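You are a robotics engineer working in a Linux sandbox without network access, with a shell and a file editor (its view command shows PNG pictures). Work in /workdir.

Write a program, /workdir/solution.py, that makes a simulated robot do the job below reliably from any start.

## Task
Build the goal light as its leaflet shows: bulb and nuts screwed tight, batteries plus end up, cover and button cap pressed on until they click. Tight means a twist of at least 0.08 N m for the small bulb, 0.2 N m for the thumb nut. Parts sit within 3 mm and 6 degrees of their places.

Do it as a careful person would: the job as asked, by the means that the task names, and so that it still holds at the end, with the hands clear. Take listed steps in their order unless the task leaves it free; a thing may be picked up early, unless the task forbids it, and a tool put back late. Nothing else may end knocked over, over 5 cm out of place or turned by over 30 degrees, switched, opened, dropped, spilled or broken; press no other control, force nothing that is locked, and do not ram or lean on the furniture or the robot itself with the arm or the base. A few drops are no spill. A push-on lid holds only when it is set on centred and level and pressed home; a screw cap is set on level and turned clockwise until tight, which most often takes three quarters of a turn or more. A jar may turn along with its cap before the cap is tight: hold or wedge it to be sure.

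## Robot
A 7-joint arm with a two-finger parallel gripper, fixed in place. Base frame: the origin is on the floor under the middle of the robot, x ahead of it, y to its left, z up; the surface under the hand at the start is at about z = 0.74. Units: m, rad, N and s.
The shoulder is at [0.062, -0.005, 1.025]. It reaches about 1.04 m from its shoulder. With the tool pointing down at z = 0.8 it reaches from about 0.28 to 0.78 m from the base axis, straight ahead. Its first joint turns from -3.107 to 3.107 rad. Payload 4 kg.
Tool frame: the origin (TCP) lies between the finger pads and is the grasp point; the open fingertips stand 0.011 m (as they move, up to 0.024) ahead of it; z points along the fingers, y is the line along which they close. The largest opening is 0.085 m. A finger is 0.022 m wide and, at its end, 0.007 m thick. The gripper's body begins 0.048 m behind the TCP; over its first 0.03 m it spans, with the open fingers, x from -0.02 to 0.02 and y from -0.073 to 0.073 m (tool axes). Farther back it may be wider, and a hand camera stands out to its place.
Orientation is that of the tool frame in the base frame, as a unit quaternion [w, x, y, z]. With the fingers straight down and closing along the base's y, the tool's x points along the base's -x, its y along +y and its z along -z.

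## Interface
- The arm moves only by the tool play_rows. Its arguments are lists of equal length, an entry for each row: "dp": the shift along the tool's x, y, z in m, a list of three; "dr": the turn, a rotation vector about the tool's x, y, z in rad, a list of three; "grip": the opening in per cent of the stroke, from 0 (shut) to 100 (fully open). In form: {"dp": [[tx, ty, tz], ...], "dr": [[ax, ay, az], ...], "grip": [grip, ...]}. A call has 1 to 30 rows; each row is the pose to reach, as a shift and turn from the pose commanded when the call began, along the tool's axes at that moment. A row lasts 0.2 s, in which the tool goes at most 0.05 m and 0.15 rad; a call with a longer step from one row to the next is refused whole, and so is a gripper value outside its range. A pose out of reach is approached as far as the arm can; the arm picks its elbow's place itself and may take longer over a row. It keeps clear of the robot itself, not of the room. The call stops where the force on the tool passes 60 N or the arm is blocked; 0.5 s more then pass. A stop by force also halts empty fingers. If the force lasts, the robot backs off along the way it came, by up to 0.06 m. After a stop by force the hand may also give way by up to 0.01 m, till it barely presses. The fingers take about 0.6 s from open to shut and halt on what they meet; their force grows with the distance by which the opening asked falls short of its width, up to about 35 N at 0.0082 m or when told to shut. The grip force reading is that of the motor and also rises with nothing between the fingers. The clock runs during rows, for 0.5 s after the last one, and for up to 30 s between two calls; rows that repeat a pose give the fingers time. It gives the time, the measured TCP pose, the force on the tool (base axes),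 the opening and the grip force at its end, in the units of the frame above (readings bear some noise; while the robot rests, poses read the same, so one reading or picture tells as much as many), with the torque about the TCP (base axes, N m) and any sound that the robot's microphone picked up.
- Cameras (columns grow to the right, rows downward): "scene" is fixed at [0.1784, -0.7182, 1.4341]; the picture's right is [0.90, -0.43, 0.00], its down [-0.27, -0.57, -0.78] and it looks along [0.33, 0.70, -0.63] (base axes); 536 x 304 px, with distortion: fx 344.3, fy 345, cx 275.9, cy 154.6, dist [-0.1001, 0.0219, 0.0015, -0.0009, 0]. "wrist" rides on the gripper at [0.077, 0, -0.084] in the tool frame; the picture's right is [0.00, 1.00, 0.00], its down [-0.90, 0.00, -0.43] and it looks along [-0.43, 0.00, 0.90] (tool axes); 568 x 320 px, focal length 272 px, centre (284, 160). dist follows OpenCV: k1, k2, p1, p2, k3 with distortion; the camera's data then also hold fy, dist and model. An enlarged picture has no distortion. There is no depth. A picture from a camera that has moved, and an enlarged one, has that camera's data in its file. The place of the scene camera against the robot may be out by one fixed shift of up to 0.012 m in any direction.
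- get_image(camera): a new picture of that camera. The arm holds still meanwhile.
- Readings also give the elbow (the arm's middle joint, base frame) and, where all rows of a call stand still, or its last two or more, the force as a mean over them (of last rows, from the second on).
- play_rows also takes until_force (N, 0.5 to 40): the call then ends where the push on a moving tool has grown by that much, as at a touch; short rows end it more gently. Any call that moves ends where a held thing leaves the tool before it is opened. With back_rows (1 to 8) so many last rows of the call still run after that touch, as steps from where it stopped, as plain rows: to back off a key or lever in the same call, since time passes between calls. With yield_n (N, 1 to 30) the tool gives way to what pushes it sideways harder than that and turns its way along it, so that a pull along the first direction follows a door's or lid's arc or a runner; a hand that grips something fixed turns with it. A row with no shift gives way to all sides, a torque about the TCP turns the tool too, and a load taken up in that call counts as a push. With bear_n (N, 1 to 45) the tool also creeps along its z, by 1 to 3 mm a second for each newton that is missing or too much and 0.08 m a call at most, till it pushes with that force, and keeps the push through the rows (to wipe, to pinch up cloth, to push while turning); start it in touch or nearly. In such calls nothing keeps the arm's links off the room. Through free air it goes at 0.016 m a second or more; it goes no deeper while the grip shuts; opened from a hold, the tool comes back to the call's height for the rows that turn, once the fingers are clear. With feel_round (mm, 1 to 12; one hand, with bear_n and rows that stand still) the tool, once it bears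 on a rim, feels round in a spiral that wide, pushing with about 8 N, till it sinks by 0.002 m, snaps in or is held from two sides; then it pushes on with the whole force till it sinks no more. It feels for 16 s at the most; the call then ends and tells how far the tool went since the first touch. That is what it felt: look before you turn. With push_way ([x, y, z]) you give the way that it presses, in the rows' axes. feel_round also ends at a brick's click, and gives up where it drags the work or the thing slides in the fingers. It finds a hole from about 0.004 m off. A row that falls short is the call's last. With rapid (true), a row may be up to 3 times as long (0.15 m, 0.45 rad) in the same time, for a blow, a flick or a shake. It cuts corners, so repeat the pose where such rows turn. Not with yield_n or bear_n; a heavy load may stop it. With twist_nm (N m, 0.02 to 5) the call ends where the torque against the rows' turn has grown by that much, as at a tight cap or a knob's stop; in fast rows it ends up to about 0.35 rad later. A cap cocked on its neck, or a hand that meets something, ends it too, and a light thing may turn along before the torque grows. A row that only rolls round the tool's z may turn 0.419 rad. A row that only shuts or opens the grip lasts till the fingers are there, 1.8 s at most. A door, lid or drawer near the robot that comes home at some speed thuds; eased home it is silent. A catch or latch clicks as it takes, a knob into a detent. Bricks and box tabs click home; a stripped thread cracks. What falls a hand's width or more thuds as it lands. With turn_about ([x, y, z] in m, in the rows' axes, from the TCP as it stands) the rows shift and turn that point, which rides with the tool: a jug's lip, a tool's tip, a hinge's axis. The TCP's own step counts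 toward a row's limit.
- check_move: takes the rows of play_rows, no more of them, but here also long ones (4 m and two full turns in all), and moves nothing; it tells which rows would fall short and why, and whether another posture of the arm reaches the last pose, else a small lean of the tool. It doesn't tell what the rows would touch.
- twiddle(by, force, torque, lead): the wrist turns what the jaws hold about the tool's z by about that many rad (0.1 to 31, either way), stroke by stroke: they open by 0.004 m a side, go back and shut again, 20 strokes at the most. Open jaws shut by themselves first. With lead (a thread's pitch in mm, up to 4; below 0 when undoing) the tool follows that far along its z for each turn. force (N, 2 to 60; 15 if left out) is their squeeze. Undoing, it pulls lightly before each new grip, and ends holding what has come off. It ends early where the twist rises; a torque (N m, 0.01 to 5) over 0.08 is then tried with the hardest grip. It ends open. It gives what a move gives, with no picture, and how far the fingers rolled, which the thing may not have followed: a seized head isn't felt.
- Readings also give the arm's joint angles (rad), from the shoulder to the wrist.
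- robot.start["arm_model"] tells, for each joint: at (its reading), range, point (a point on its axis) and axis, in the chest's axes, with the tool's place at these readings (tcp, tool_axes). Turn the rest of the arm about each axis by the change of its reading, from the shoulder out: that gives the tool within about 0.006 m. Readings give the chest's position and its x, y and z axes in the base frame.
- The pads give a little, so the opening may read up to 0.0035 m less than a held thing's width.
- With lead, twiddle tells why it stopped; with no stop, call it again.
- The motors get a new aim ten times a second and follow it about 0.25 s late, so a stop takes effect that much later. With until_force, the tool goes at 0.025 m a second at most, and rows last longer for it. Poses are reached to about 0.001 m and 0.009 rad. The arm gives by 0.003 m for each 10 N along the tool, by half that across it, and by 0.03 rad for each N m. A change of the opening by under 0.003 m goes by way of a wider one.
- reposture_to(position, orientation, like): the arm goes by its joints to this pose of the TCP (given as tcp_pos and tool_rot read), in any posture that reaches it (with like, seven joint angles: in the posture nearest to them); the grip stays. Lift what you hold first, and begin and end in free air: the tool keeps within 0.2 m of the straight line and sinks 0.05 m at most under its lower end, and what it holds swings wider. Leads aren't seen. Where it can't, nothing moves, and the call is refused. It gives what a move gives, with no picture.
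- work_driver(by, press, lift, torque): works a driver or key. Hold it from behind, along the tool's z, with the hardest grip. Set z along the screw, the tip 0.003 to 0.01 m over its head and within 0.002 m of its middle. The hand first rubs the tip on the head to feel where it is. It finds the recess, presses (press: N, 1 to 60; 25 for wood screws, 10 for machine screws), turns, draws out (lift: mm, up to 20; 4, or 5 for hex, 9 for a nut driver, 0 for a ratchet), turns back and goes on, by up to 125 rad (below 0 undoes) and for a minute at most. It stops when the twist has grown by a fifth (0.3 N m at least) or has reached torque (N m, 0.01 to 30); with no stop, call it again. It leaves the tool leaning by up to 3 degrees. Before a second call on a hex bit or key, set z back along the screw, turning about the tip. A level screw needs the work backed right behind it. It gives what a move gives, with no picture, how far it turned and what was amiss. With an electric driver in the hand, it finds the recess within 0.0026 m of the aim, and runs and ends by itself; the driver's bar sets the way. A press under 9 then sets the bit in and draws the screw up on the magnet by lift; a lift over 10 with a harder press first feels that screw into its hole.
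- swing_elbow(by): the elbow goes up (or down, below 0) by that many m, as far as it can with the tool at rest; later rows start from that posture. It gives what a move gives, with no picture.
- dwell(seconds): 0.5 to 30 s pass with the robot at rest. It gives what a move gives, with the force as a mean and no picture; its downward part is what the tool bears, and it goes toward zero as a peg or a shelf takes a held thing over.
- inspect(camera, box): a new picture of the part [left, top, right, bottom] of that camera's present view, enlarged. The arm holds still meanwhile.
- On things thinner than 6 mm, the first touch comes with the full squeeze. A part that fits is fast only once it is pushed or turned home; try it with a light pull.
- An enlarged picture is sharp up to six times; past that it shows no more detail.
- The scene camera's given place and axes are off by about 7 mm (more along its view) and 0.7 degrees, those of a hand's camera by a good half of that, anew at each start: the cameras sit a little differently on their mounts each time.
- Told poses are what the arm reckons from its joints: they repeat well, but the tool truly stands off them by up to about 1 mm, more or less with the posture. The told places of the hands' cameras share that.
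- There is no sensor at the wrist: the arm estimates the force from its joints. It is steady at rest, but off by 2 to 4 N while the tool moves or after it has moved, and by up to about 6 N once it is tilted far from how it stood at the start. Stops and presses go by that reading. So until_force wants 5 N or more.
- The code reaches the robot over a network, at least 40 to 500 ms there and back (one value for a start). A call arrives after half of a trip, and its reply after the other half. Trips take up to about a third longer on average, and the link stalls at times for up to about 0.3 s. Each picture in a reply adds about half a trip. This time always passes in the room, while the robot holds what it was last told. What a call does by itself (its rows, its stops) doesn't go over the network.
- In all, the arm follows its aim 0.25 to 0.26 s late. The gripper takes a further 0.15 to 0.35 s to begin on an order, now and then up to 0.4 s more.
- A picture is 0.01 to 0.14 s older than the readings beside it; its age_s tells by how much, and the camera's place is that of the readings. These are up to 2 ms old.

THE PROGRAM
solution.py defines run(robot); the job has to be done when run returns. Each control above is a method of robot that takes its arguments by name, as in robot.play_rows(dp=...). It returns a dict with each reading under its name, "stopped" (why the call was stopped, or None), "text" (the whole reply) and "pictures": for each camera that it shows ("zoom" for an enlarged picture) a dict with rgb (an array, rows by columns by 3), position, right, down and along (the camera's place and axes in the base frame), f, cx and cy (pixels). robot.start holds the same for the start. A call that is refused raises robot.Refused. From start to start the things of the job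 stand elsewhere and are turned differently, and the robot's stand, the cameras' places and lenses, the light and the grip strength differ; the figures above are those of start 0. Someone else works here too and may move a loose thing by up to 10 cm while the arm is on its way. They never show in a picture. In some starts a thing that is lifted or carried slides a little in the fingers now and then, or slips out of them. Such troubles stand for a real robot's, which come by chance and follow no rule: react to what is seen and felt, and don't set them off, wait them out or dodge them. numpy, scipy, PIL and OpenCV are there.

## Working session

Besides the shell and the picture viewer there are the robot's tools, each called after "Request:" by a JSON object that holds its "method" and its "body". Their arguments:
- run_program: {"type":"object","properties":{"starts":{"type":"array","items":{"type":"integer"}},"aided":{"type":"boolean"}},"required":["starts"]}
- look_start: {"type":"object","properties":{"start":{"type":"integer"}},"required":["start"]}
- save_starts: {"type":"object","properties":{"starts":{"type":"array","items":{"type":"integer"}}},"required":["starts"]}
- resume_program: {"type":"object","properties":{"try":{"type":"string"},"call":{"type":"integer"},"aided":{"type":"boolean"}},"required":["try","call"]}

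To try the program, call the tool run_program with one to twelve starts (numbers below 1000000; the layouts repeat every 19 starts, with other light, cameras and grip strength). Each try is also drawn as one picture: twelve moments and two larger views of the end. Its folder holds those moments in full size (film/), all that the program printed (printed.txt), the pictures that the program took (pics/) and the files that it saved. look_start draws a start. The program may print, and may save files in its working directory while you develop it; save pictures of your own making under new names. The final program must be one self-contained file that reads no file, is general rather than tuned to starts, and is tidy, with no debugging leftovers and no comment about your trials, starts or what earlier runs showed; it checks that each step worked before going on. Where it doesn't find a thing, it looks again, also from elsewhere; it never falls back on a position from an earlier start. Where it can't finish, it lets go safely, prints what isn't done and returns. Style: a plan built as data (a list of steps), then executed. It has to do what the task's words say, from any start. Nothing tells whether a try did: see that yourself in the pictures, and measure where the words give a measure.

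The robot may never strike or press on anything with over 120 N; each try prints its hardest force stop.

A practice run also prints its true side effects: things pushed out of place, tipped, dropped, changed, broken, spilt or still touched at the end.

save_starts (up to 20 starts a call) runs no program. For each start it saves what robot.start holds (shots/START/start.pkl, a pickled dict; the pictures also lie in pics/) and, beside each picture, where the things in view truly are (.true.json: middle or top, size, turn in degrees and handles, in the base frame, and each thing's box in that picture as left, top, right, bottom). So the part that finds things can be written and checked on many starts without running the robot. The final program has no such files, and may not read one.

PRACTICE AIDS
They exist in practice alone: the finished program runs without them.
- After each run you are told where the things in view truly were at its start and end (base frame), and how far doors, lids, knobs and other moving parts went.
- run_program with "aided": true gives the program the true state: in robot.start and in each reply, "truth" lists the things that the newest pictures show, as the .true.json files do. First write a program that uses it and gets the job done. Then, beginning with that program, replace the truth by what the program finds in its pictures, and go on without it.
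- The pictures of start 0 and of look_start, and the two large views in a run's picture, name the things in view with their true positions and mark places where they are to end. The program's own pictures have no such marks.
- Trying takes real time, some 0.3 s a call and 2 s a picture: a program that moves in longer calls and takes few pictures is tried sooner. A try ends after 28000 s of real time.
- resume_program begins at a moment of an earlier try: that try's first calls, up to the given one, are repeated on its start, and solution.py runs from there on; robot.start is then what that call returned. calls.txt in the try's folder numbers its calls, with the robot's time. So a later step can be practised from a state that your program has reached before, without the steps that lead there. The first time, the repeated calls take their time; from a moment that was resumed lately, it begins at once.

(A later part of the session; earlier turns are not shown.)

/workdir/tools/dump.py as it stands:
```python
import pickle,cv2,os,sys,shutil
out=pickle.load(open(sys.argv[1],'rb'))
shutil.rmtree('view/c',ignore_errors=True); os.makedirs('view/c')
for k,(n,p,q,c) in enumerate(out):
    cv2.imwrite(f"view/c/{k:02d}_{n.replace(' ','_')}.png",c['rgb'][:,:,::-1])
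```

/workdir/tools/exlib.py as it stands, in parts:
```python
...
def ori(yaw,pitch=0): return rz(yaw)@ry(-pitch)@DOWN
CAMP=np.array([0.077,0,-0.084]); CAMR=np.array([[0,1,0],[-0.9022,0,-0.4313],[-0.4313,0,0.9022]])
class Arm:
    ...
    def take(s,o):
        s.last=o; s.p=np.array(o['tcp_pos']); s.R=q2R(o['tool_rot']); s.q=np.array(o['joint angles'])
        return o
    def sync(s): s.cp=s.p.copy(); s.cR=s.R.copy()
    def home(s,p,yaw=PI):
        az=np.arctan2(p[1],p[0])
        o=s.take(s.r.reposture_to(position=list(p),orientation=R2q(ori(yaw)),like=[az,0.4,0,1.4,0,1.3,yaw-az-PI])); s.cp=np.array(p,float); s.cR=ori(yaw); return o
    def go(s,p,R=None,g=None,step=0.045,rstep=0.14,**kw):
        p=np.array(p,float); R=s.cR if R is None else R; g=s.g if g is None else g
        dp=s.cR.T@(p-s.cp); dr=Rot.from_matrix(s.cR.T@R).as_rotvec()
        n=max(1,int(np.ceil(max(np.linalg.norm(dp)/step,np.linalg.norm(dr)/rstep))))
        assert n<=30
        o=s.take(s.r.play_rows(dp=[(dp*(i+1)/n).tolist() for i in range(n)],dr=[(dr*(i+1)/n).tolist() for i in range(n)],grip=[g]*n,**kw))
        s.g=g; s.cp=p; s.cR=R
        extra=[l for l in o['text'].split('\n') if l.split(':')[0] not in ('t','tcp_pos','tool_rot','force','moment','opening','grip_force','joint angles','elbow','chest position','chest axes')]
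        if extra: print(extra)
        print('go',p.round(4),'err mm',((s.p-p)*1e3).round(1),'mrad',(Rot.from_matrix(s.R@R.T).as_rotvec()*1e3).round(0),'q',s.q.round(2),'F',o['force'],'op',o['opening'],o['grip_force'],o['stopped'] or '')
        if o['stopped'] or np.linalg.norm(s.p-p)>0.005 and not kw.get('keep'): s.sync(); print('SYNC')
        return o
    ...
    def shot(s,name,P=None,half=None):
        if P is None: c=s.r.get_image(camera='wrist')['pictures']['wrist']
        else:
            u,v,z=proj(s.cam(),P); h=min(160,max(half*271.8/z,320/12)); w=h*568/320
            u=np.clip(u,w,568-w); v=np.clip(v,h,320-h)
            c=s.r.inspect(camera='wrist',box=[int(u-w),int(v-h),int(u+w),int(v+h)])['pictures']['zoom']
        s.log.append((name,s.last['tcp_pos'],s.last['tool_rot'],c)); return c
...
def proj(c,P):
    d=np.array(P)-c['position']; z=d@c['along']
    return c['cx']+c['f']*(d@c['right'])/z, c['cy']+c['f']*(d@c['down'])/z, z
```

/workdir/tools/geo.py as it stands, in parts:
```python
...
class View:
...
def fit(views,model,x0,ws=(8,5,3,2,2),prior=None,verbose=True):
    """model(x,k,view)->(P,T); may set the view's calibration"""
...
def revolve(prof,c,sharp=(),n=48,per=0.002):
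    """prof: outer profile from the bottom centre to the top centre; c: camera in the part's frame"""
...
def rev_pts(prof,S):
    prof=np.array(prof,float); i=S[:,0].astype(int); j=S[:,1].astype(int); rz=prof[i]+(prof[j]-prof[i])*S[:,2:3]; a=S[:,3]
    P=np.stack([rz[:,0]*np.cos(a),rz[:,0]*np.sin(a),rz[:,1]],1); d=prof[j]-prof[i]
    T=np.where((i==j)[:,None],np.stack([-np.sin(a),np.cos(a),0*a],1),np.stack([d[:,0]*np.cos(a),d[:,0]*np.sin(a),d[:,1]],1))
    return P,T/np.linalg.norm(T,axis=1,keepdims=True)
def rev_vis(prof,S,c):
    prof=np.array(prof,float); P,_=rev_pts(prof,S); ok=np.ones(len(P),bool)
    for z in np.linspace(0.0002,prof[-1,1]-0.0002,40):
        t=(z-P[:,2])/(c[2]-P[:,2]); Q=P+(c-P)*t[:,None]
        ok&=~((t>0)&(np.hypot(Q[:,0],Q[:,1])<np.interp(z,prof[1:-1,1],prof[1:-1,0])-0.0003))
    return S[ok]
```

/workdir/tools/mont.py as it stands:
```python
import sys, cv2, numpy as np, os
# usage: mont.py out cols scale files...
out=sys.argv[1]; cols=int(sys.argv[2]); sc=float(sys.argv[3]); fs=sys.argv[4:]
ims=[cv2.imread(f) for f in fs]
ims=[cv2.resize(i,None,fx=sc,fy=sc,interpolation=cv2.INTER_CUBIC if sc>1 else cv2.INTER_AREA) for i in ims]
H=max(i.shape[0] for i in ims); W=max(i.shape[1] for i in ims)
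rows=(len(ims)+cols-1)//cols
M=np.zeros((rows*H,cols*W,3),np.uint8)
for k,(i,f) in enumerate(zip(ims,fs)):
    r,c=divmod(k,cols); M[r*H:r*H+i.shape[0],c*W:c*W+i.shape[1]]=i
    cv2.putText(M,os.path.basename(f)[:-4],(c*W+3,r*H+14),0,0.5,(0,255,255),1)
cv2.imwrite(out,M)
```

View /workdir/view/a.png

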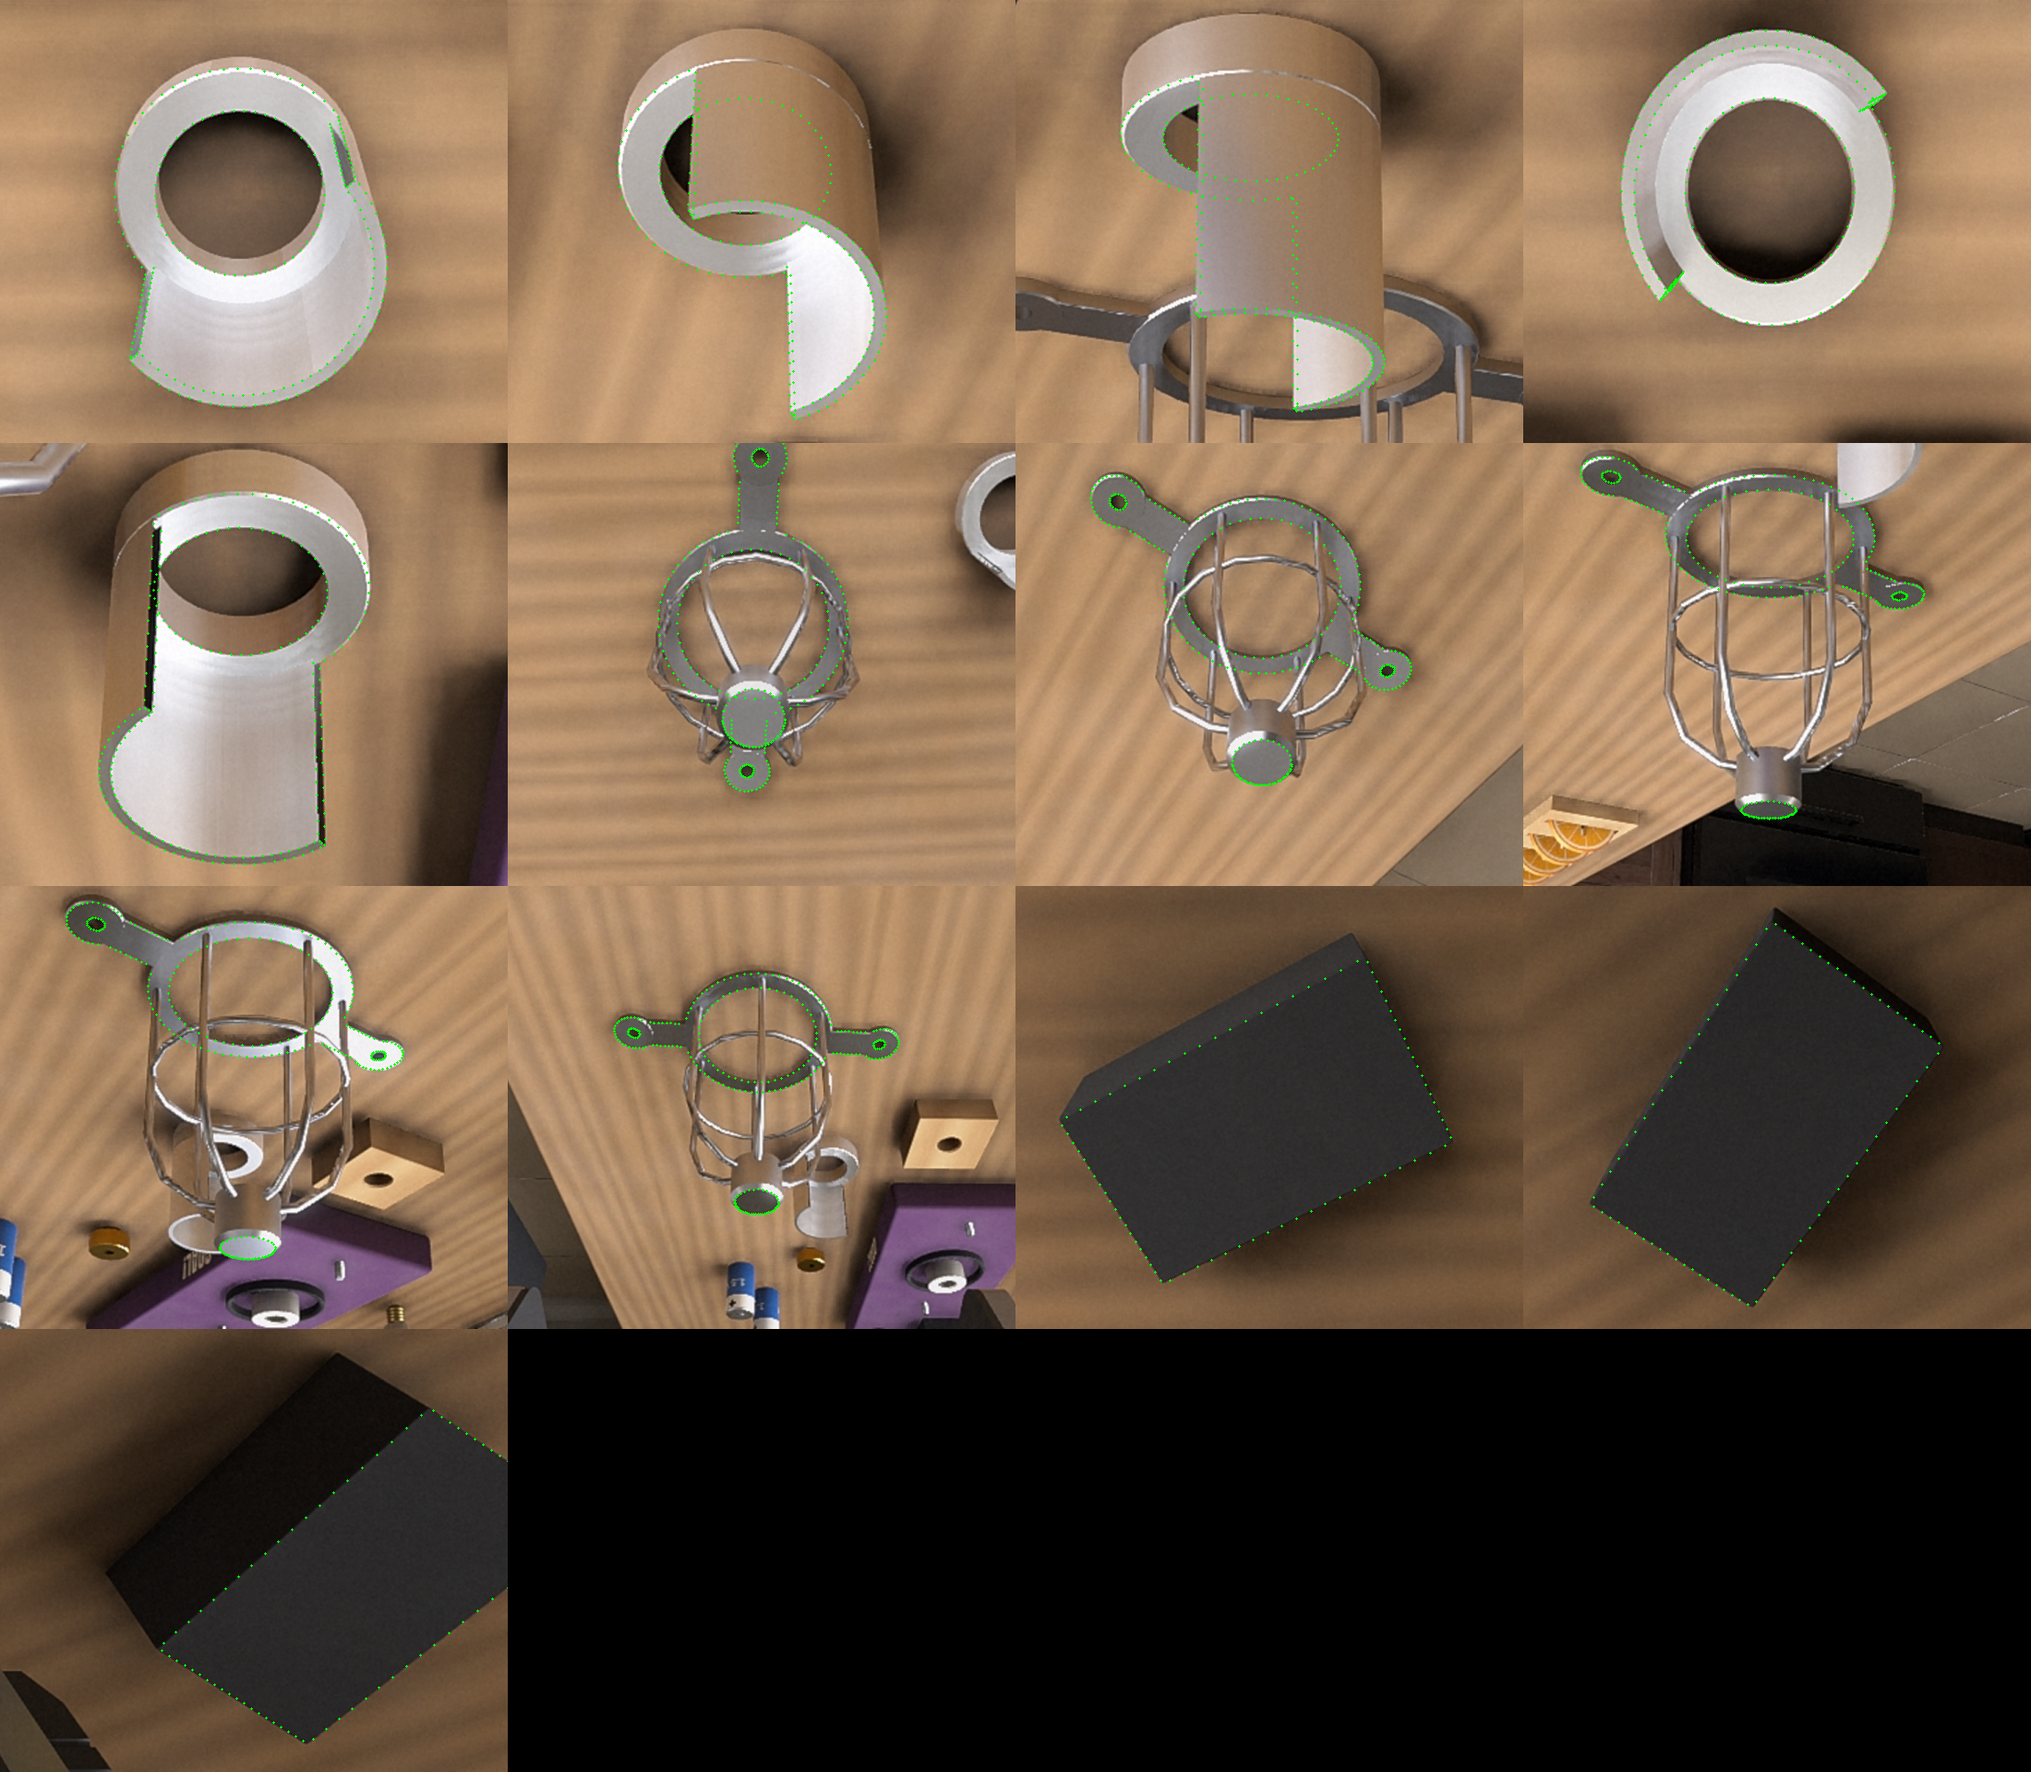

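```bash
cd /workdir; python3 - <<'E'
s=open('tools/exlib.py').read()
s=s.replace("'chest position','chest axes')]","'chest position','chest axes',\"joints allow a turn about the tool's z of\")]")
s=s.replace("'F',o['force'],","'F',o['force'],'M',o['moment'],'t',o['t'],").replace("'q',s.q.round(2),","")
s+='''
def show(o):
    print('   ',' | '.join(l for l in o['text'].split('\\n') if l.split(':')[0] not in ('elbow','chest position','chest axes',"joints allow a turn about the tool's z of")))
def tru(o,name):
    print('    truth',[t for t in o.get('truth',[]) if name in t['name']])
'''
open('tools/exlib.py','w').write(s)
E
cat tools/exlib.py > solution.py; cat >> solution.py <<'E'
def run(robot):
    a=Arm(robot)
    a.home([0.48,-0.2,1.0])
    for g in (100,80,68,55,33,0):
        a.go([0.48,-0.2,0.775],ori(PI),g); a.go([0.48,-0.2,0.775]); a.shot('fingers')
        o=a.go([0.48,-0.2,0.74],until_force=5,step=0.003); show(o)
        a.go([0.48,-0.2,0.775])
    a.home([0.48,-0.2,1.0])
    B=np.array([0.6977,0.0105,0.74]); S=np.array([0.5717,0.0347,0.784])
    a.go(B+[0,0,0.16],ori(PI),60); a.shot('bulb',B+[0,0,0.03],0.03)
    a.go(B+[0,0,0.08]); a.shot('bulb',B+[0,0,0.03],0.03)
    a.go(B+[0,0,0.046],step=0.01); a.shot('bulb',B+[0,0,0.03],0.03)
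    a.go(a.cp,g=38); a.go(a.cp,g=25); a.shot('bulb',B+[0,0,0.03],0.03)
    a.go(B+[0,0,0.12],step=0.02); a.shot('bulb',a.p-[0,0,0.016],0.03)
    a.go(S+[0,0,0.075]); a.go(S+[0,0,0.05],step=0.01); a.shot('bulb',a.p-[0,0,0.016],0.04)
    o=a.go(S+[0,0,0.028],step=0.002,until_force=5); show(o); a.shot('bulb',a.p-[0,0,0.016],0.04)
    for k in range(3):
        o=a.take(robot.twiddle(by=6.3,force=15,torque=0.12,lead=2.5)); show(o); a.shot('bulb',a.p-[0,0,0.016],0.04); tru(o,'bulb')
    a.sync(); a.go(a.cp+[0,0,0.1],g=60)
    pickle.dump(a.log,open('close.pkl','wb'))
E
```

```text
(no output)
```

Request:
{"method": "run_program", "body": {"starts": [0], "aided": true}}

```text
start 0: the program ran to its end; ended at 173 s after 55 calls; force stops 0; side effects: none; picture: runs/008_start0/film.png
truly, at the start (base frame, m): lamp reflector middle [0.457, 0.15, 0.768], turned 130.0 degrees; red lens middle [0.65, 0.234, 0.786], turned 146.0 degrees; wire guard middle [0.408, 0.259, 0.798], turned -2.0 degrees; blue battery middle [0.394, -0.018, 0.765], turned -57.0 degrees; blue battery middle [0.419, -0.07, 0.765], turned 151.0 degrees; small bulb middle [0.696, 0.01, 0.764], turned -66.0 degrees; thumb nut middle [0.546, -0.294, 0.747], turned 96.0 degrees; thumb nut middle [0.458, 0.014, 0.747], turned -93.0 degrees; battery cover middle [0.634, -0.392, 0.758], turned 118.0 degrees; yellow button cap middle [0.418, -0.319, 0.749], turned 132.0 degrees; bulb rest middle [0.535, 0.185, 0.749], turned -90.0 degrees; goal light base middle [0.57, -0.013, 0.769], turned -90.0 degrees
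truly, at the end (base frame, m): lamp reflector middle [0.457, 0.15, 0.768], turned 130.0 degrees; red lens middle [0.65, 0.234, 0.786], turned 146.0 degrees; wire guard middle [0.408, 0.259, 0.798], turned -2.0 degrees; blue battery middle [0.394, -0.018, 0.765], turned -57.0 degrees; blue battery middle [0.419, -0.07, 0.765], turned 151.0 degrees; small bulb middle [0.57, 0.035, 0.792], turned -62.0 degrees; thumb nut middle [0.546, -0.294, 0.747], turned 96.0 degrees; thumb nut middle [0.458, 0.014, 0.747], turned -93.0 degrees; battery cover middle [0.634, -0.392, 0.758], turned 118.0 degrees; yellow button cap middle [0.418, -0.319, 0.749], turned 132.0 degrees; goal light base middle [0.57, -0.013, 0.769], turned -90.0 degrees; bulb rest middle [0.535, 0.185, 0.749], turned -90.0 degrees; goal light leaflet middle [0.875, -0.046, 0.873], turned -85.0 degrees
truly, parts that move: neck spring turns from 0 (shut) to 10 (open) degrees: 0 at the start, 0 to 0 on the way, 0 at the end
d; the commanded pose now lies on the row's line, as far along as the tool got
SYNC
    t: 72.2 | tcp_pos: [0.5715, 0.0353, 0.823] | tool_rot: [0.0, 1.0, 0.0, 0.0] | force: [0.1, 0.4, 1.7] | moment: [-0.04, -0.13, -0.1] | opening: 0.0281 | grip_force: 20.6 | joint angles: [0.054, 0.721, -0.019, 1.576, 0.016, 0.845, -0.08] | stopped in row 8: the force on the tool changed by as much as was asked; the commanded pose now lies on the row's line, as far along as the tool got
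    t: 95.7 | tcp_pos: [0.5702, 0.0353, 0.8204] | tool_rot: [-0.002, 0.008, 1.0, 0.0] | force: [-1.2, 1.5, 2.3] | mean force: [-0.77, 1.43, 1.85] | moment: [-0.23, -0.23, -0.02] | opening: 0.0413 | grip_force: 0.1 | joint angles: [0.536, 0.843, 0.81, 1.6, -0.691, 1.009, -2.667] | fingers rolled: 6.301 | strokes: 3
    truth [{'name': 'small bulb', 'centre': [0.57, 0.035, 0.798], 'size': [0.028, 0.028, 0.048], 'yaw': -68.0, 'tilt': 0, 'foot_top_z': [0.774, 0.822]}, {'name': 'bulb rest', 'centre': [0.535, 0.185, 0.749], 'size': [0.05, 0.05, 0.018], 'yaw': -90.0, 'tilt': 0, 'foot_top_z': [0.74, 0.758]}]
    t: 128.8 | tcp_pos: [0.5699, 0.0348, 0.818] | tool_rot: [-0.001, 0.017, 1.0, 0.003] | force: [0.5, 0.8, 0.7] | mean force: [-0.07, 1.26, 0.77] | moment: [-0.2, -0.15, -0.1] | opening: 0.0413 | grip_force: 0.0 | joint angles: [0.532, 0.846, 0.812, 1.606, -0.705, 1.007, -2.67] | fingers rolled: 6.301 | strokes: 3
    truth [{'name': 'small bulb', 'centre': [0.57, 0.035, 0.795], 'size': [0.028, 0.028, 0.048], 'yaw': -68.0, 'tilt': 0, 'foot_top_z': [0.771, 0.819]}, {'name': 'bulb rest', 'centre': [0.535, 0.185, 0.749], 'size': [0.05, 0.05, 0.018], 'yaw': -90.0, 'tilt': 0, 'foot_top_z': [0.74, 0.758]}]
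    t: 170.6 | tcp_pos: [0.57, 0.0352, 0.8161] | tool_rot: [0.0, -0.523, 0.852, 0.003] | force: [-0.9, 1.6, 0.6] | mean force: [-0.64, 1.73, 0.38] | moment: [-0.38, -0.15, 0.09] | opening: 0.0413 | grip_force: 0.0 | joint angles: [0.38, 0.773, 0.529, 1.599, -0.473, 0.904, -1.717] | fingers rolled: 5.672 | strokes: 4 | stopped: the twist at the wrist rose to the torque asked for
    truth [{'name': 'small bulb', 'centre': [0.57, 0.035, 0.792], 'size': [0.028, 0.028, 0.048], 'yaw': -62.0, 'tilt': 0, 'foot_top_z': [0.768, 0.816]}, {'name': 'bulb rest', 'centre': [0.535, 0.185, 0.749], 'size': [0.05, 0.05, 0.018], 'yaw': -90.0, 'tilt': 0, 'foot_top_z': [0.74, 0.758]}]
go [0.57   0.0352 0.9161] err mm [ 0.1 -0.3  0.5] mrad [ 3. -1. -0.] F [-0.3, 1.3, 0.1] M [-0.32, -0.18, -0.04] t 173.0 op 0.0511 0.0
```

```bash
cd /workdir; cat runs/008_start0/printed.txt | cut -c1-420; python3 tools/dump.py runs/008_start0/close.pkl; python3 tools/mont.py view/a.png 4 0.8 view/c/*.png
```

```text
go [ 0.48  -0.2    0.775] err mm [ 0.  -0.3 -0.1] mrad [4. 2. 0.] F [-1.2, -0.5, -0.2] M [-0.02, -0.07, 0.0] t 8.4 op 0.0852 0.1 
['mean force: [-1.96, 0.18, -0.03]']
go [ 0.48  -0.2    0.775] err mm [ 0.  -0.3 -0.1] mrad [ 4. -0.  0.] F [-2.3, 0.4, -0.1] M [-0.19, -0.25, 0.09] t 9.6 op 0.0852 0.0 
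["stopped in row 11: the force on the tool changed by as much as was asked; the commanded pose now lies on the row's line, as far along as the tool got"]
go [ 0.48 -0.2   0.74] err mm [-0.7 -0.1 10.8] mrad [ 2. -0.  0.] F [-0.9, 2.0, 1.7] M [-0.43, -0.15, -0.14] t 13.2 op 0.0852 0.3 stopped in row 11: the force on the tool changed by as much as was asked; the commanded pose now lies on the row's line, as far along as the tool got
SYNC
    t: 13.2 | tcp_pos: [0.4793, -0.2001, 0.7508] | tool_rot: [-0.001, 1.0, 0.0, 0.0] | force: [-0.9, 2.0, 1.7] | moment: [-0.43, -0.15, -0.14] | opening: 0.0852 | grip_force: 0.3 | joint angles: [-0.45, 0.777, -0.002, 1.792, -0.002, 0.572, 0.45] | stopped in row 11: the force on the tool changed by as much as was asked; the commanded pose now lies on the row's line, as far along as the tool got
go [ 0.48  -0.2    0.775] err mm [0.5 0.3 0.6] mrad [-0. -2.  2.] F [0.9, 1.0, -0.3] M [-0.37, 0.11, -0.03] t 14.4 op 0.0852 0.0 
go [ 0.48  -0.2    0.775] err mm [0.4 0.1 0.3] mrad [ 4. -0.  0.] F [0.7, 1.2, -0.4] M [-0.29, 0.1, -0.04] t 16.0 op 0.0684 0.0 
['mean force: [0.69, 0.99, -0.12]']
go [ 0.48  -0.2    0.775] err mm [0.4 0.1 0.3] mrad [ 4. -0.  0.] F [0.7, 1.4, -0.1] M [-0.36, 0.09, -0.1] t 17.2 op 0.0684 0.0 
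["stopped in row 8: the force on the tool changed by as much as was asked; the commanded pose now lies on the row's line, as far along as the tool got"]
go [ 0.48 -0.2   0.74] err mm [ 1.1 -0.4 16.6] mrad [ 2. -0.  0.] F [-1.5, 2.0, 2.0] M [-0.37, -0.3, -0.01] t 20.4 op 0.0684 0.3 stopped in row 8: the force on the tool changed by as much as was asked; the commanded pose now lies on the row's line, as far along as the tool got
SYNC
    t: 20.4 | tcp_pos: [0.4811, -0.2004, 0.7566] | tool_rot: [-0.001, 1.0, 0.0, 0.0] | force: [-1.5, 2.0, 2.0] | moment: [-0.37, -0.3, -0.01] | opening: 0.0684 | grip_force: 0.3 | joint angles: [-0.45, 0.768, -0.002, 1.785, -0.002, 0.59, 0.45] | stopped in row 8: the force on the tool changed by as much as was asked; the commanded pose now lies on the row's line, as far along as the tool got
go [ 0.48  -0.2    0.775] err mm [-1.3  0.5 -0.2] mrad [2. 0. 0.] F [1.3, 0.8, -0.9] M [-0.27, 0.05, 0.03] t 21.5 op 0.0679 0.1 
go [ 0.48  -0.2    0.775] err mm [-1.   0.5 -0.3] mrad [-6.  4.  0.] F [0.4, 1.1, -1.0] M [-0.31, -0.13, -0.08] t 23.1 op 0.0581 0.1 
['mean force: [0.08, 0.88, -1.09]']
go [ 0.48  -0.2    0.775] err mm [-1.1  0.5 -0.4] mrad [-6.  4.  0.] F [-0.2, 0.7, -1.1] M [-0.26, -0.16, -0.07] t 24.2 op 0.0581 0.1 
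["stopped in row 7: the force on the tool changed by as much as was asked; the commanded pose now lies on the row's line, as far along as the tool got"]
go [ 0.48 -0.2   0.74] err mm [-0.5  0.3 19.4] mrad [-4.  4.  0.] F [0.5, 0.0, 1.5] M [-0.13, -0.02, -0.02] t 27.3 op 0.0583 0.3 stopped in row 7: the force on the tool changed by as much as was asked; the commanded pose now lies on the row's line, as far along as the tool got
SYNC
    t: 27.3 | tcp_pos: [0.4795, -0.1997, 0.7594] | tool_rot: [0.002, 1.0, 0.0, -0.002] | force: [0.5, 0.0, 1.5] | moment: [-0.13, -0.02, -0.02] | opening: 0.0583 | grip_force: 0.3 | joint angles: [-0.442, 0.759, 0.003, 1.791, 0.003, 0.593, 0.442] | stopped in row 7: the force on the tool changed by as much as was asked; the commanded pose now lies on the row's line, as far along as the tool got
go [ 0.48  -0.2    0.775] err mm [ 0.4 -0.1  0.1] mrad [-2. -2.  0.] F [0.4, 1.0, 1.5] M [-0.15, -0.16, -0.16] t 28.4 op 0.0581 0.2 
go [ 0.48  -0.2    0.775] err mm [ 0.2 -0.2 -0.2] mrad [-0. -8.  0.] F [-1.4, 0.3, 1.0] M [-0.27, -0.27, -0.06] t 30.0 op 0.0473 0.0 
['mean force: [-1.28, 0.75, 0.75]']
go [ 0.48  -0.2    0.775] err mm [ 0.2 -0.1 -0.3] mrad [-0. -8.  0.] F [-1.3, 0.7, 1.1] M [-0.3, -0.25, -0.05] t 31.2 op 0.0473 0.1 
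["stopped in row 7: the force on the tool changed by as much as was asked; the commanded pose now lies on the row's line, as far along as the tool got"]
go [ 0.48 -0.2   0.74] err mm [-0.4  0.  21.4] mrad [-0. -6.  0.] F [-1.1, 1.3, 0.4] M [-0.38, -0.24, -0.23] t 34.0 op 0.0473 0.3 stopped in row 7: the force on the tool changed by as much as was asked; the commanded pose now lies on the row's line, as far along as the tool got
SYNC
    t: 34.0 | tcp_pos: [0.4796, -0.2, 0.7614] | tool_rot: [0.0, 1.0, 0.0, 0.003] | force: [-1.1, 1.3, 0.4] | moment: [-0.38, -0.24, -0.23] | opening: 0.0473 | grip_force: 0.3 | joint angles: [-0.452, 0.752, -0.003, 1.798, 0.0, 0.585, 0.45] | stopped in row 7: the force on the tool changed by as much as was asked; the commanded pose now lies on the row's line, as far along as the tool got
go [ 0.48  -0.2    0.775] err mm [ 0.4 -0.2  0.3] mrad [-2. -2. -0.] F [-0.1, 0.9, 0.1] M [-0.25, -0.02, -0.16] t 35.1 op 0.0473 0.1 
go [ 0.48  -0.2    0.775] err mm [ 0.5 -0.3  0. ] mrad [ 4. -0.  0.] F [-1.0, -0.6, 0.1] M [-0.07, -0.23, -0.09] t 36.8 op 0.0283 0.0 
['mean force: [-0.02, -0.53, 0.31]']
go [ 0.48  -0.2    0.775] err mm [ 0.6 -0.3  0.1] mrad [ 4. -0.  0.] F [0.3, -0.6, 0.6] M [-0.08, -0.08, -0.13] t 38.0 op 0.0283 0.0 
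["stopped in row 6: the force on the tool changed by as much as was asked; the commanded pose now lies on the row's line, as far along as the tool got"]
go [ 0.48 -0.2   0.74] err mm [ 0.3 -0.4 23.7] mrad [ 4. -0.  0.] F [-0.7, 1.5, 1.5] M [-0.27, -0.12, 0.0] t 40.8 op 0.0281 0.1 stopped in row 6: the force on the tool changed by as much as was asked; the commanded pose now lies on the row's line, as far along as the tool got
SYNC
    t: 40.8 | tcp_pos: [0.4803, -0.2004, 0.7637] | tool_rot: [-0.002, 1.0, 0.0, 0.0] | force: [-0.7, 1.5, 1.5] | moment: [-0.27, -0.12, 0.0] | opening: 0.0281 | grip_force: 0.1 | joint angles: [-0.452, 0.752, -0.003, 1.785, 0.0, 0.606, 0.449] | stopped in row 6: the force on the tool changed by as much as was asked; the commanded pose now lies on the row's line, as far along as the tool got
go [ 0.48  -0.2    0.775] err mm [ 0.1 -0.1  0.2] mrad [-2. -2. -0.] F [0.3, 1.6, 0.1] M [-0.39, -0.1, -0.17] t 42.0 op 0.0281 0.0 
go [ 0.48  -0.2    0.775] err mm [0.1 0.7 0. ] mrad [-6.  4.  0.] F [-0.6, 1.4, 1.0] M [-0.42, -0.17, -0.1] t 43.6 op 0.0 26.4 
['mean force: [-0.42, 1.78, 1.26]']
go [ 0.48  -0.2    0.775] err mm [0.1 0.7 0. ] mrad [-6.  4.  0.] F [-0.2, 2.0, 1.2] M [-0.5, -0.14, -0.06] t 44.7 op 0.0 25.9 
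["stopped in row 6: the force on the tool changed by as much as was asked; the commanded pose now lies on the row's line, as far along as the tool got"]
go [ 0.48 -0.2   0.74] err mm [ 0.2  0.7 23.8] mrad [-6.  4.  0.] F [-1.5, 2.5, 1.0] M [-0.48, -0.2, -0.09] t 47.6 op 0.0 25.4 stopped in row 6: the force on the tool changed by as much as was asked; the commanded pose now lies on the row's line, as far along as the tool got
SYNC
    t: 47.6 | tcp_pos: [0.4802, -0.1993, 0.7638] | tool_rot: [0.003, 1.0, 0.0, -0.002] | force: [-1.5, 2.5, 1.0] | moment: [-0.48, -0.2, -0.09] | opening: 0.0 | grip_force: 25.4 | joint angles: [-0.44, 0.752, 0.003, 1.787, 0.005, 0.604, 0.438] | stopped in row 6: the force on the tool changed by as much as was asked; the commanded pose now lies on the row's line, as far along as the tool got
go [ 0.48  -0.2    0.775] err mm [-0.6 -0.1 -0.2] mrad [0. 0. 0.] F [0.4, 0.5, -0.9] M [-0.09, 0.13, -0.26] t 48.7 op 0.0 25.9 
go [0.6977 0.0105 0.9   ] err mm [0.2 0.2 0.4] mrad [-4.  4. -2.] F [-0.4, 1.2, 0.2] M [-0.14, -0.11, -0.11] t 54.3 op 0.0509 0.0 
go [0.6977 0.0105 0.82  ] err mm [0.8 0.1 0.4] mrad [-0. -2.  0.] F [0.9, 1.1, 2.8] M [-0.37, -0.03, -0.24] t 56.4 op 0.0509 0.0 
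go [0.6977 0.0105 0.786 ] err mm [-0.2 -0.2 -0.3] mrad [0. 0. 0.] F [-1.7, 1.1, 1.2] M [-0.11, -0.36, -0.05] t 58.8 op 0.0509 0.0 
['mean force: [0.12, 0.66, -0.33]']
go [0.6977 0.0105 0.786 ] err mm [ 0.  -0.2  0.2] mrad [0. 0. 0.] F [0.5, 0.7, -0.3] M [-0.17, -0.12, -0.01] t 61.0 op 0.0329 0.2 
['mean force: [0.21, 0.3, -0.63]']
go [0.6977 0.0105 0.786 ] err mm [ 0.  -0.2  0.2] mrad [0. 0. 0.] F [0.1, 0.0, -1.0] M [-0.07, -0.14, -0.06] t 62.6 op 0.0281 20.6 
go [0.6977 0.0105 0.86  ] err mm [-0.8  0.1  0.2] mrad [0. 0. 0.] F [0.2, 2.0, 0.2] M [-0.18, -0.07, -0.02] t 65.0 op 0.0281 20.3 
go [0.5717 0.0347 0.859 ] err mm [-0.1  0.1  0.5] mrad [-0. -4.  0.] F [-1.1, 1.6, 0.9] M [-0.26, -0.25, -0.14] t 67.2 op 0.0281 20.4 
go [0.5717 0.0347 0.834 ] err mm [ 0.  -0.3 -0.4] mrad [0. 0. 0.] F [-1.9, 1.4, 0.1] M [-0.28, -0.29, 0.09] t 68.9 op 0.0281 20.5 
["stopped in row 8: the force on the tool changed by as much as was asked; the commanded pose now lies on the row's line, as far along as the tool got"]
go [0.5717 0.0347 0.812 ] err mm [-0.2  0.6 11. ] mrad [0. 0. 0.] F [0.1, 0.4, 1.7] M [-0.04, -0.13, -0.1] t 72.2 op 0.0281 20.6 stopped in row 8: the force on the tool changed by as much as was asked; the commanded pose now lies on the row's line, as far along as the tool got
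SYNC
    t: 72.2 | tcp_pos: [0.5715, 0.0353, 0.823] | tool_rot: [0.0, 1.0, 0.0, 0.0] | force: [0.1, 0.4, 1.7] | moment: [-0.04, -0.13, -0.1] | opening: 0.0281 | grip_force: 20.6 | joint angles: [0.054, 0.721, -0.019, 1.576, 0.016, 0.845, -0.08] | stopped in row 8: the force on the tool changed by as much as was asked; the commanded pose now lies on the row's line, as far along as the tool got
    t: 95.7 | tcp_pos: [0.5702, 0.0353, 0.8204] | tool_rot: [-0.002, 0.008, 1.0, 0.0] | force: [-1.2, 1.5, 2.3] | mean force: [-0.77, 1.43, 1.85] | moment: [-0.23, -0.23, -0.02] | opening: 0.0413 | grip_force: 0.1 | joint angles: [0.536, 0.843, 0.81, 1.6, -0.691, 1.009, -2.667] | fingers rolled: 6.301 | strokes: 3
    truth [{'name': 'small bulb', 'centre': [0.57, 0.035, 0.798], 'size': [0.028, 0.028, 0.048], 'yaw': -68.0, 'tilt': 0, 'foot_top_z': [0.774, 0.822]}, {'name': 'bulb rest', 'centre': [0.535, 0.185, 0.749], 'size': [0.05, 0.05, 0.018], 'yaw': -90.0, 'tilt': 0, 'foot_top_z': [0.74, 0.758]}]
    t: 128.8 | tcp_pos: [0.5699, 0.0348, 0.818] | tool_rot: [-0.001, 0.017, 1.0, 0.003] | force: [0.5, 0.8, 0.7] | mean force: [-0.07, 1.26, 0.77] | moment: [-0.2, -0.15, -0.1] | opening: 0.0413 | grip_force: 0.0 | joint angles: [0.532, 0.846, 0.812, 1.606, -0.705, 1.007, -2.67] | fingers rolled: 6.301 | strokes: 3
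    truth [{'name': 'small bulb', 'centre': [0.57, 0.035, 0.795], 'size': [0.028, 0.028, 0.048], 'yaw': -68.0, 'tilt': 0, 'foot_top_z': [0.771, 0.819]}, {'name': 'bulb rest', 'centre': [0.535, 0.185, 0.749], 'size': [0.05, 0.05, 0.018], 'yaw': -90.0, 'tilt': 0, 'foot_top_z': [0.74, 0.758]}]
    t: 170.6 | tcp_pos: [0.57, 0.0352, 0.8161] | tool_rot: [0.0, -0.523, 0.852, 0.003] | force: [-0.9, 1.6, 0.6] | mean force: [-0.64, 1.73, 0.38] | moment: [-0.38, -0.15, 0.09] | opening: 0.0413 | grip_force: 0.0 | joint angles: [0.38, 0.773, 0.529, 1.599, -0.473, 0.904, -1.717] | fingers rolled: 5.672 | strokes: 4 | stopped: the twist at the wrist rose to the torque asked for
    truth [{'name': 'small bulb', 'centre': [0.57, 0.035, 0.792], 'size': [0.028, 0.028, 0.048], 'yaw': -62.0, 'tilt': 0, 'foot_top_z': [0.768, 0.816]}, {'name': 'bulb rest', 'centre': [0.535, 0.185, 0.749], 'size': [0.05, 0.05, 0.018], 'yaw': -90.0, 'tilt': 0, 'foot_top_z': [0.74, 0.758]}]
go [0.57   0.0352 0.9161] err mm [ 0.1 -0.3  0.5] mrad [ 3. -1. -0.] F [-0.3, 1.3, 0.1] M [-0.32, -0.18, -0.04] t 173.0 op 0.0511 0.0 
```

View /workdir/view/a.png

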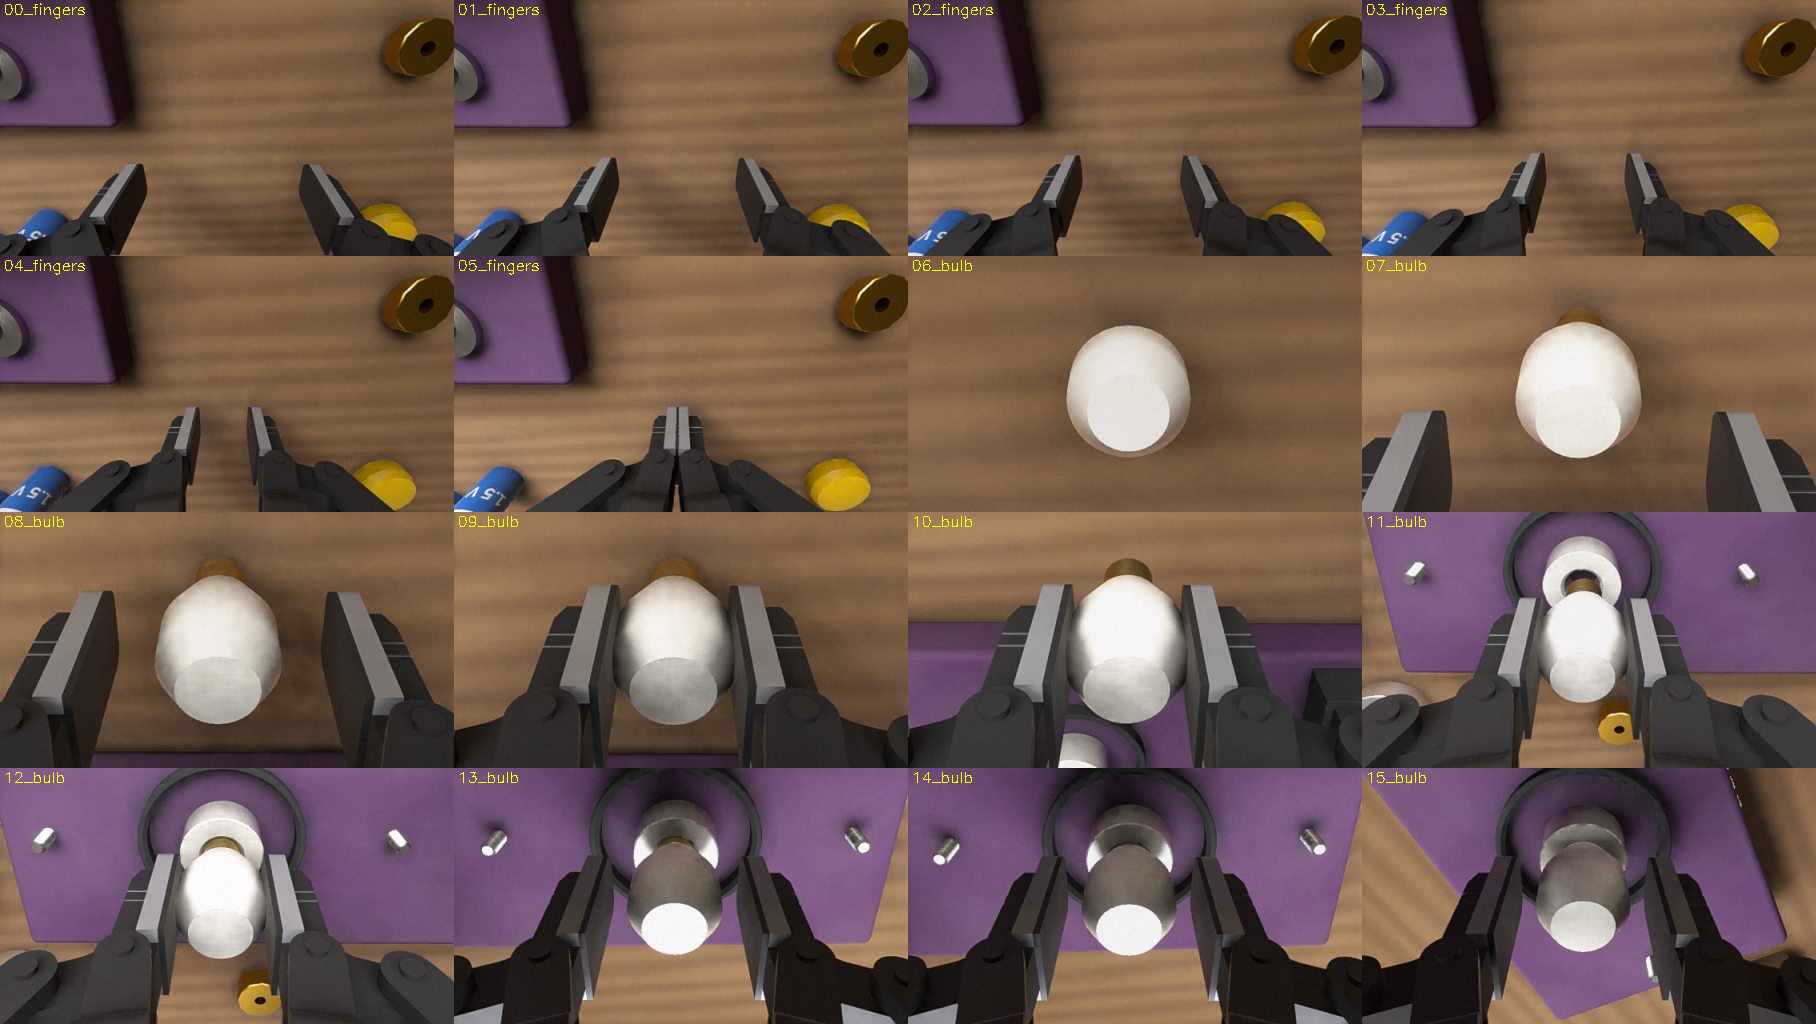

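```bash
cd /workdir; cat > tools/chk1.py <<'E'
import sys; sys.path.insert(0,'tools')
from geo import *
np.set_printoptions(suppress=True,linewidth=200)
log=pickle.load(open('runs/008_start0/close.pkl','rb'))[6:]
cal=np.array([ 0.00027,  0.00112,  0.00137, -0.00146, -0.0112,   0.00463])
prof=np.array([(0,0),(6.7,0),(6.7,11.5),(14,28),(14,40),(9,48),(0,48)])/1e3
for k,(n,p,q,c) in enumerate(log):
    v=View(c,cal); p=np.array(p)
    x=np.array([.6977,.0105,.74]) if k<4 else p-[0,0,.046]
    if k>=7: x=np.array([.571,.035,[.774,.771,.768][k-7]])
    for w in (20,10,6,3,2):
        S=rev_vis(prof,revolve(prof,v.pos-x,(5,),per=0.001),v.pos-x)
        def model(x,k,v):
            P,T=rev_pts(prof,S); return P+x,T
        x=fit([v],model,x,ws=(w,),verbose=False)
    print(k,p,(x*1e3).round(2),((x-p)*1e3).round(2))
E
python3 tools/chk1.py
```

```text
0 [0.6979 0.0107 0.9004] [698.04  10.14 739.08] [   0.14   -0.56 -161.32]
1 [0.6985 0.0106 0.8204] [698.26  10.22 739.32] [ -0.24  -0.38 -81.08]
2 [0.6975 0.0103 0.7857] [698.14  10.36 738.87] [  0.64   0.06 -46.83]
3 [0.6977 0.0103 0.7862] [698.11   9.94 738.8 ] [  0.41  -0.36 -47.4 ]
4 [0.6969 0.0106 0.8602] [697.82  10.47 812.92] [  0.92  -0.13 -47.28]
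5 [0.5717 0.0344 0.8336] [572.64  34.34 786.73] [  0.94  -0.06 -46.87]
6 [0.5715 0.0353 0.823 ] [571.7   35.04 775.91] [  0.2   -0.26 -47.09]
7 [0.5702 0.0353 0.8204] [571.73  34.38 773.68] [  1.53  -0.92 -46.72]
8 [0.5699 0.0348 0.818 ] [571.55  34.41 770.6 ] [  1.65  -0.39 -47.4 ]
9 [0.57   0.0352 0.8161] [572.08  34.37 767.64] [  2.08  -0.83 -48.46]
```

```bash
cd /workdir; sed -i 's/        print(.go.,p.round(4)/        if VERB: print("go",p.round(4)/; s/^DOWN=/VERB=False; DOWN=/' tools/exlib.py; cat tools/exlib.py > solution.py; cat >> solution.py <<'E'
def run(robot):
    a=Arm(robot)
    a.home([0.5,0.07,1.08]); a.shot('first')
    T={}
    def note(o):
        for t in o.get('truth',[]): T[(t['name'],tuple(t.get('centre',())))]=t
    note(robot.start)
    R=ori(PI,-0.44)
    for x,y in ((0.40,-0.2),(0.62,-0.2),(0.62,0.09),(0.62,0.38),(0.40,0.38),(0.40,0.09)):
        note(a.go(np.array([x,y,1.15])-R@CAMP,R)); a.shot('survey')
    b=[t for t in T.values() if t['name']=='goal light base'][0]['centre']
    S=np.array([b[0],b[1]+0.0475,0.784])
    for yaw,h in ((PI/2,0.19),(PI/2,0.05),(PI,0.05),(1.5*PI,0.05),(1.5*PI,0.19),(PI,0.19)):
        if h>0.1:
            P=S+[0,-0.06,0]; a.go(P+[0,0,h],ori(yaw)); a.go(a.cp); a.shot('cal',P,0.075 if yaw==PI else 0.11)
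        else:
            a.go(S+[0,0,h],ori(yaw)); a.go(a.cp); a.shot('cal',S,0.05)
    c=robot.start['pictures']['scene']; u,v,z=proj(c,a.p+[0,0,0.07]); h=0.13*c['f']/z
    robot.inspect(camera='scene',box=[int(u-h*1.7),max(0,int(v-h)),int(u+h*1.7),int(v+h)])
    pickle.dump(a.log,open('close.pkl','wb')); pickle.dump(list(T.values()),open('truth.pkl','wb'))
E
```

```text
(no output)
```

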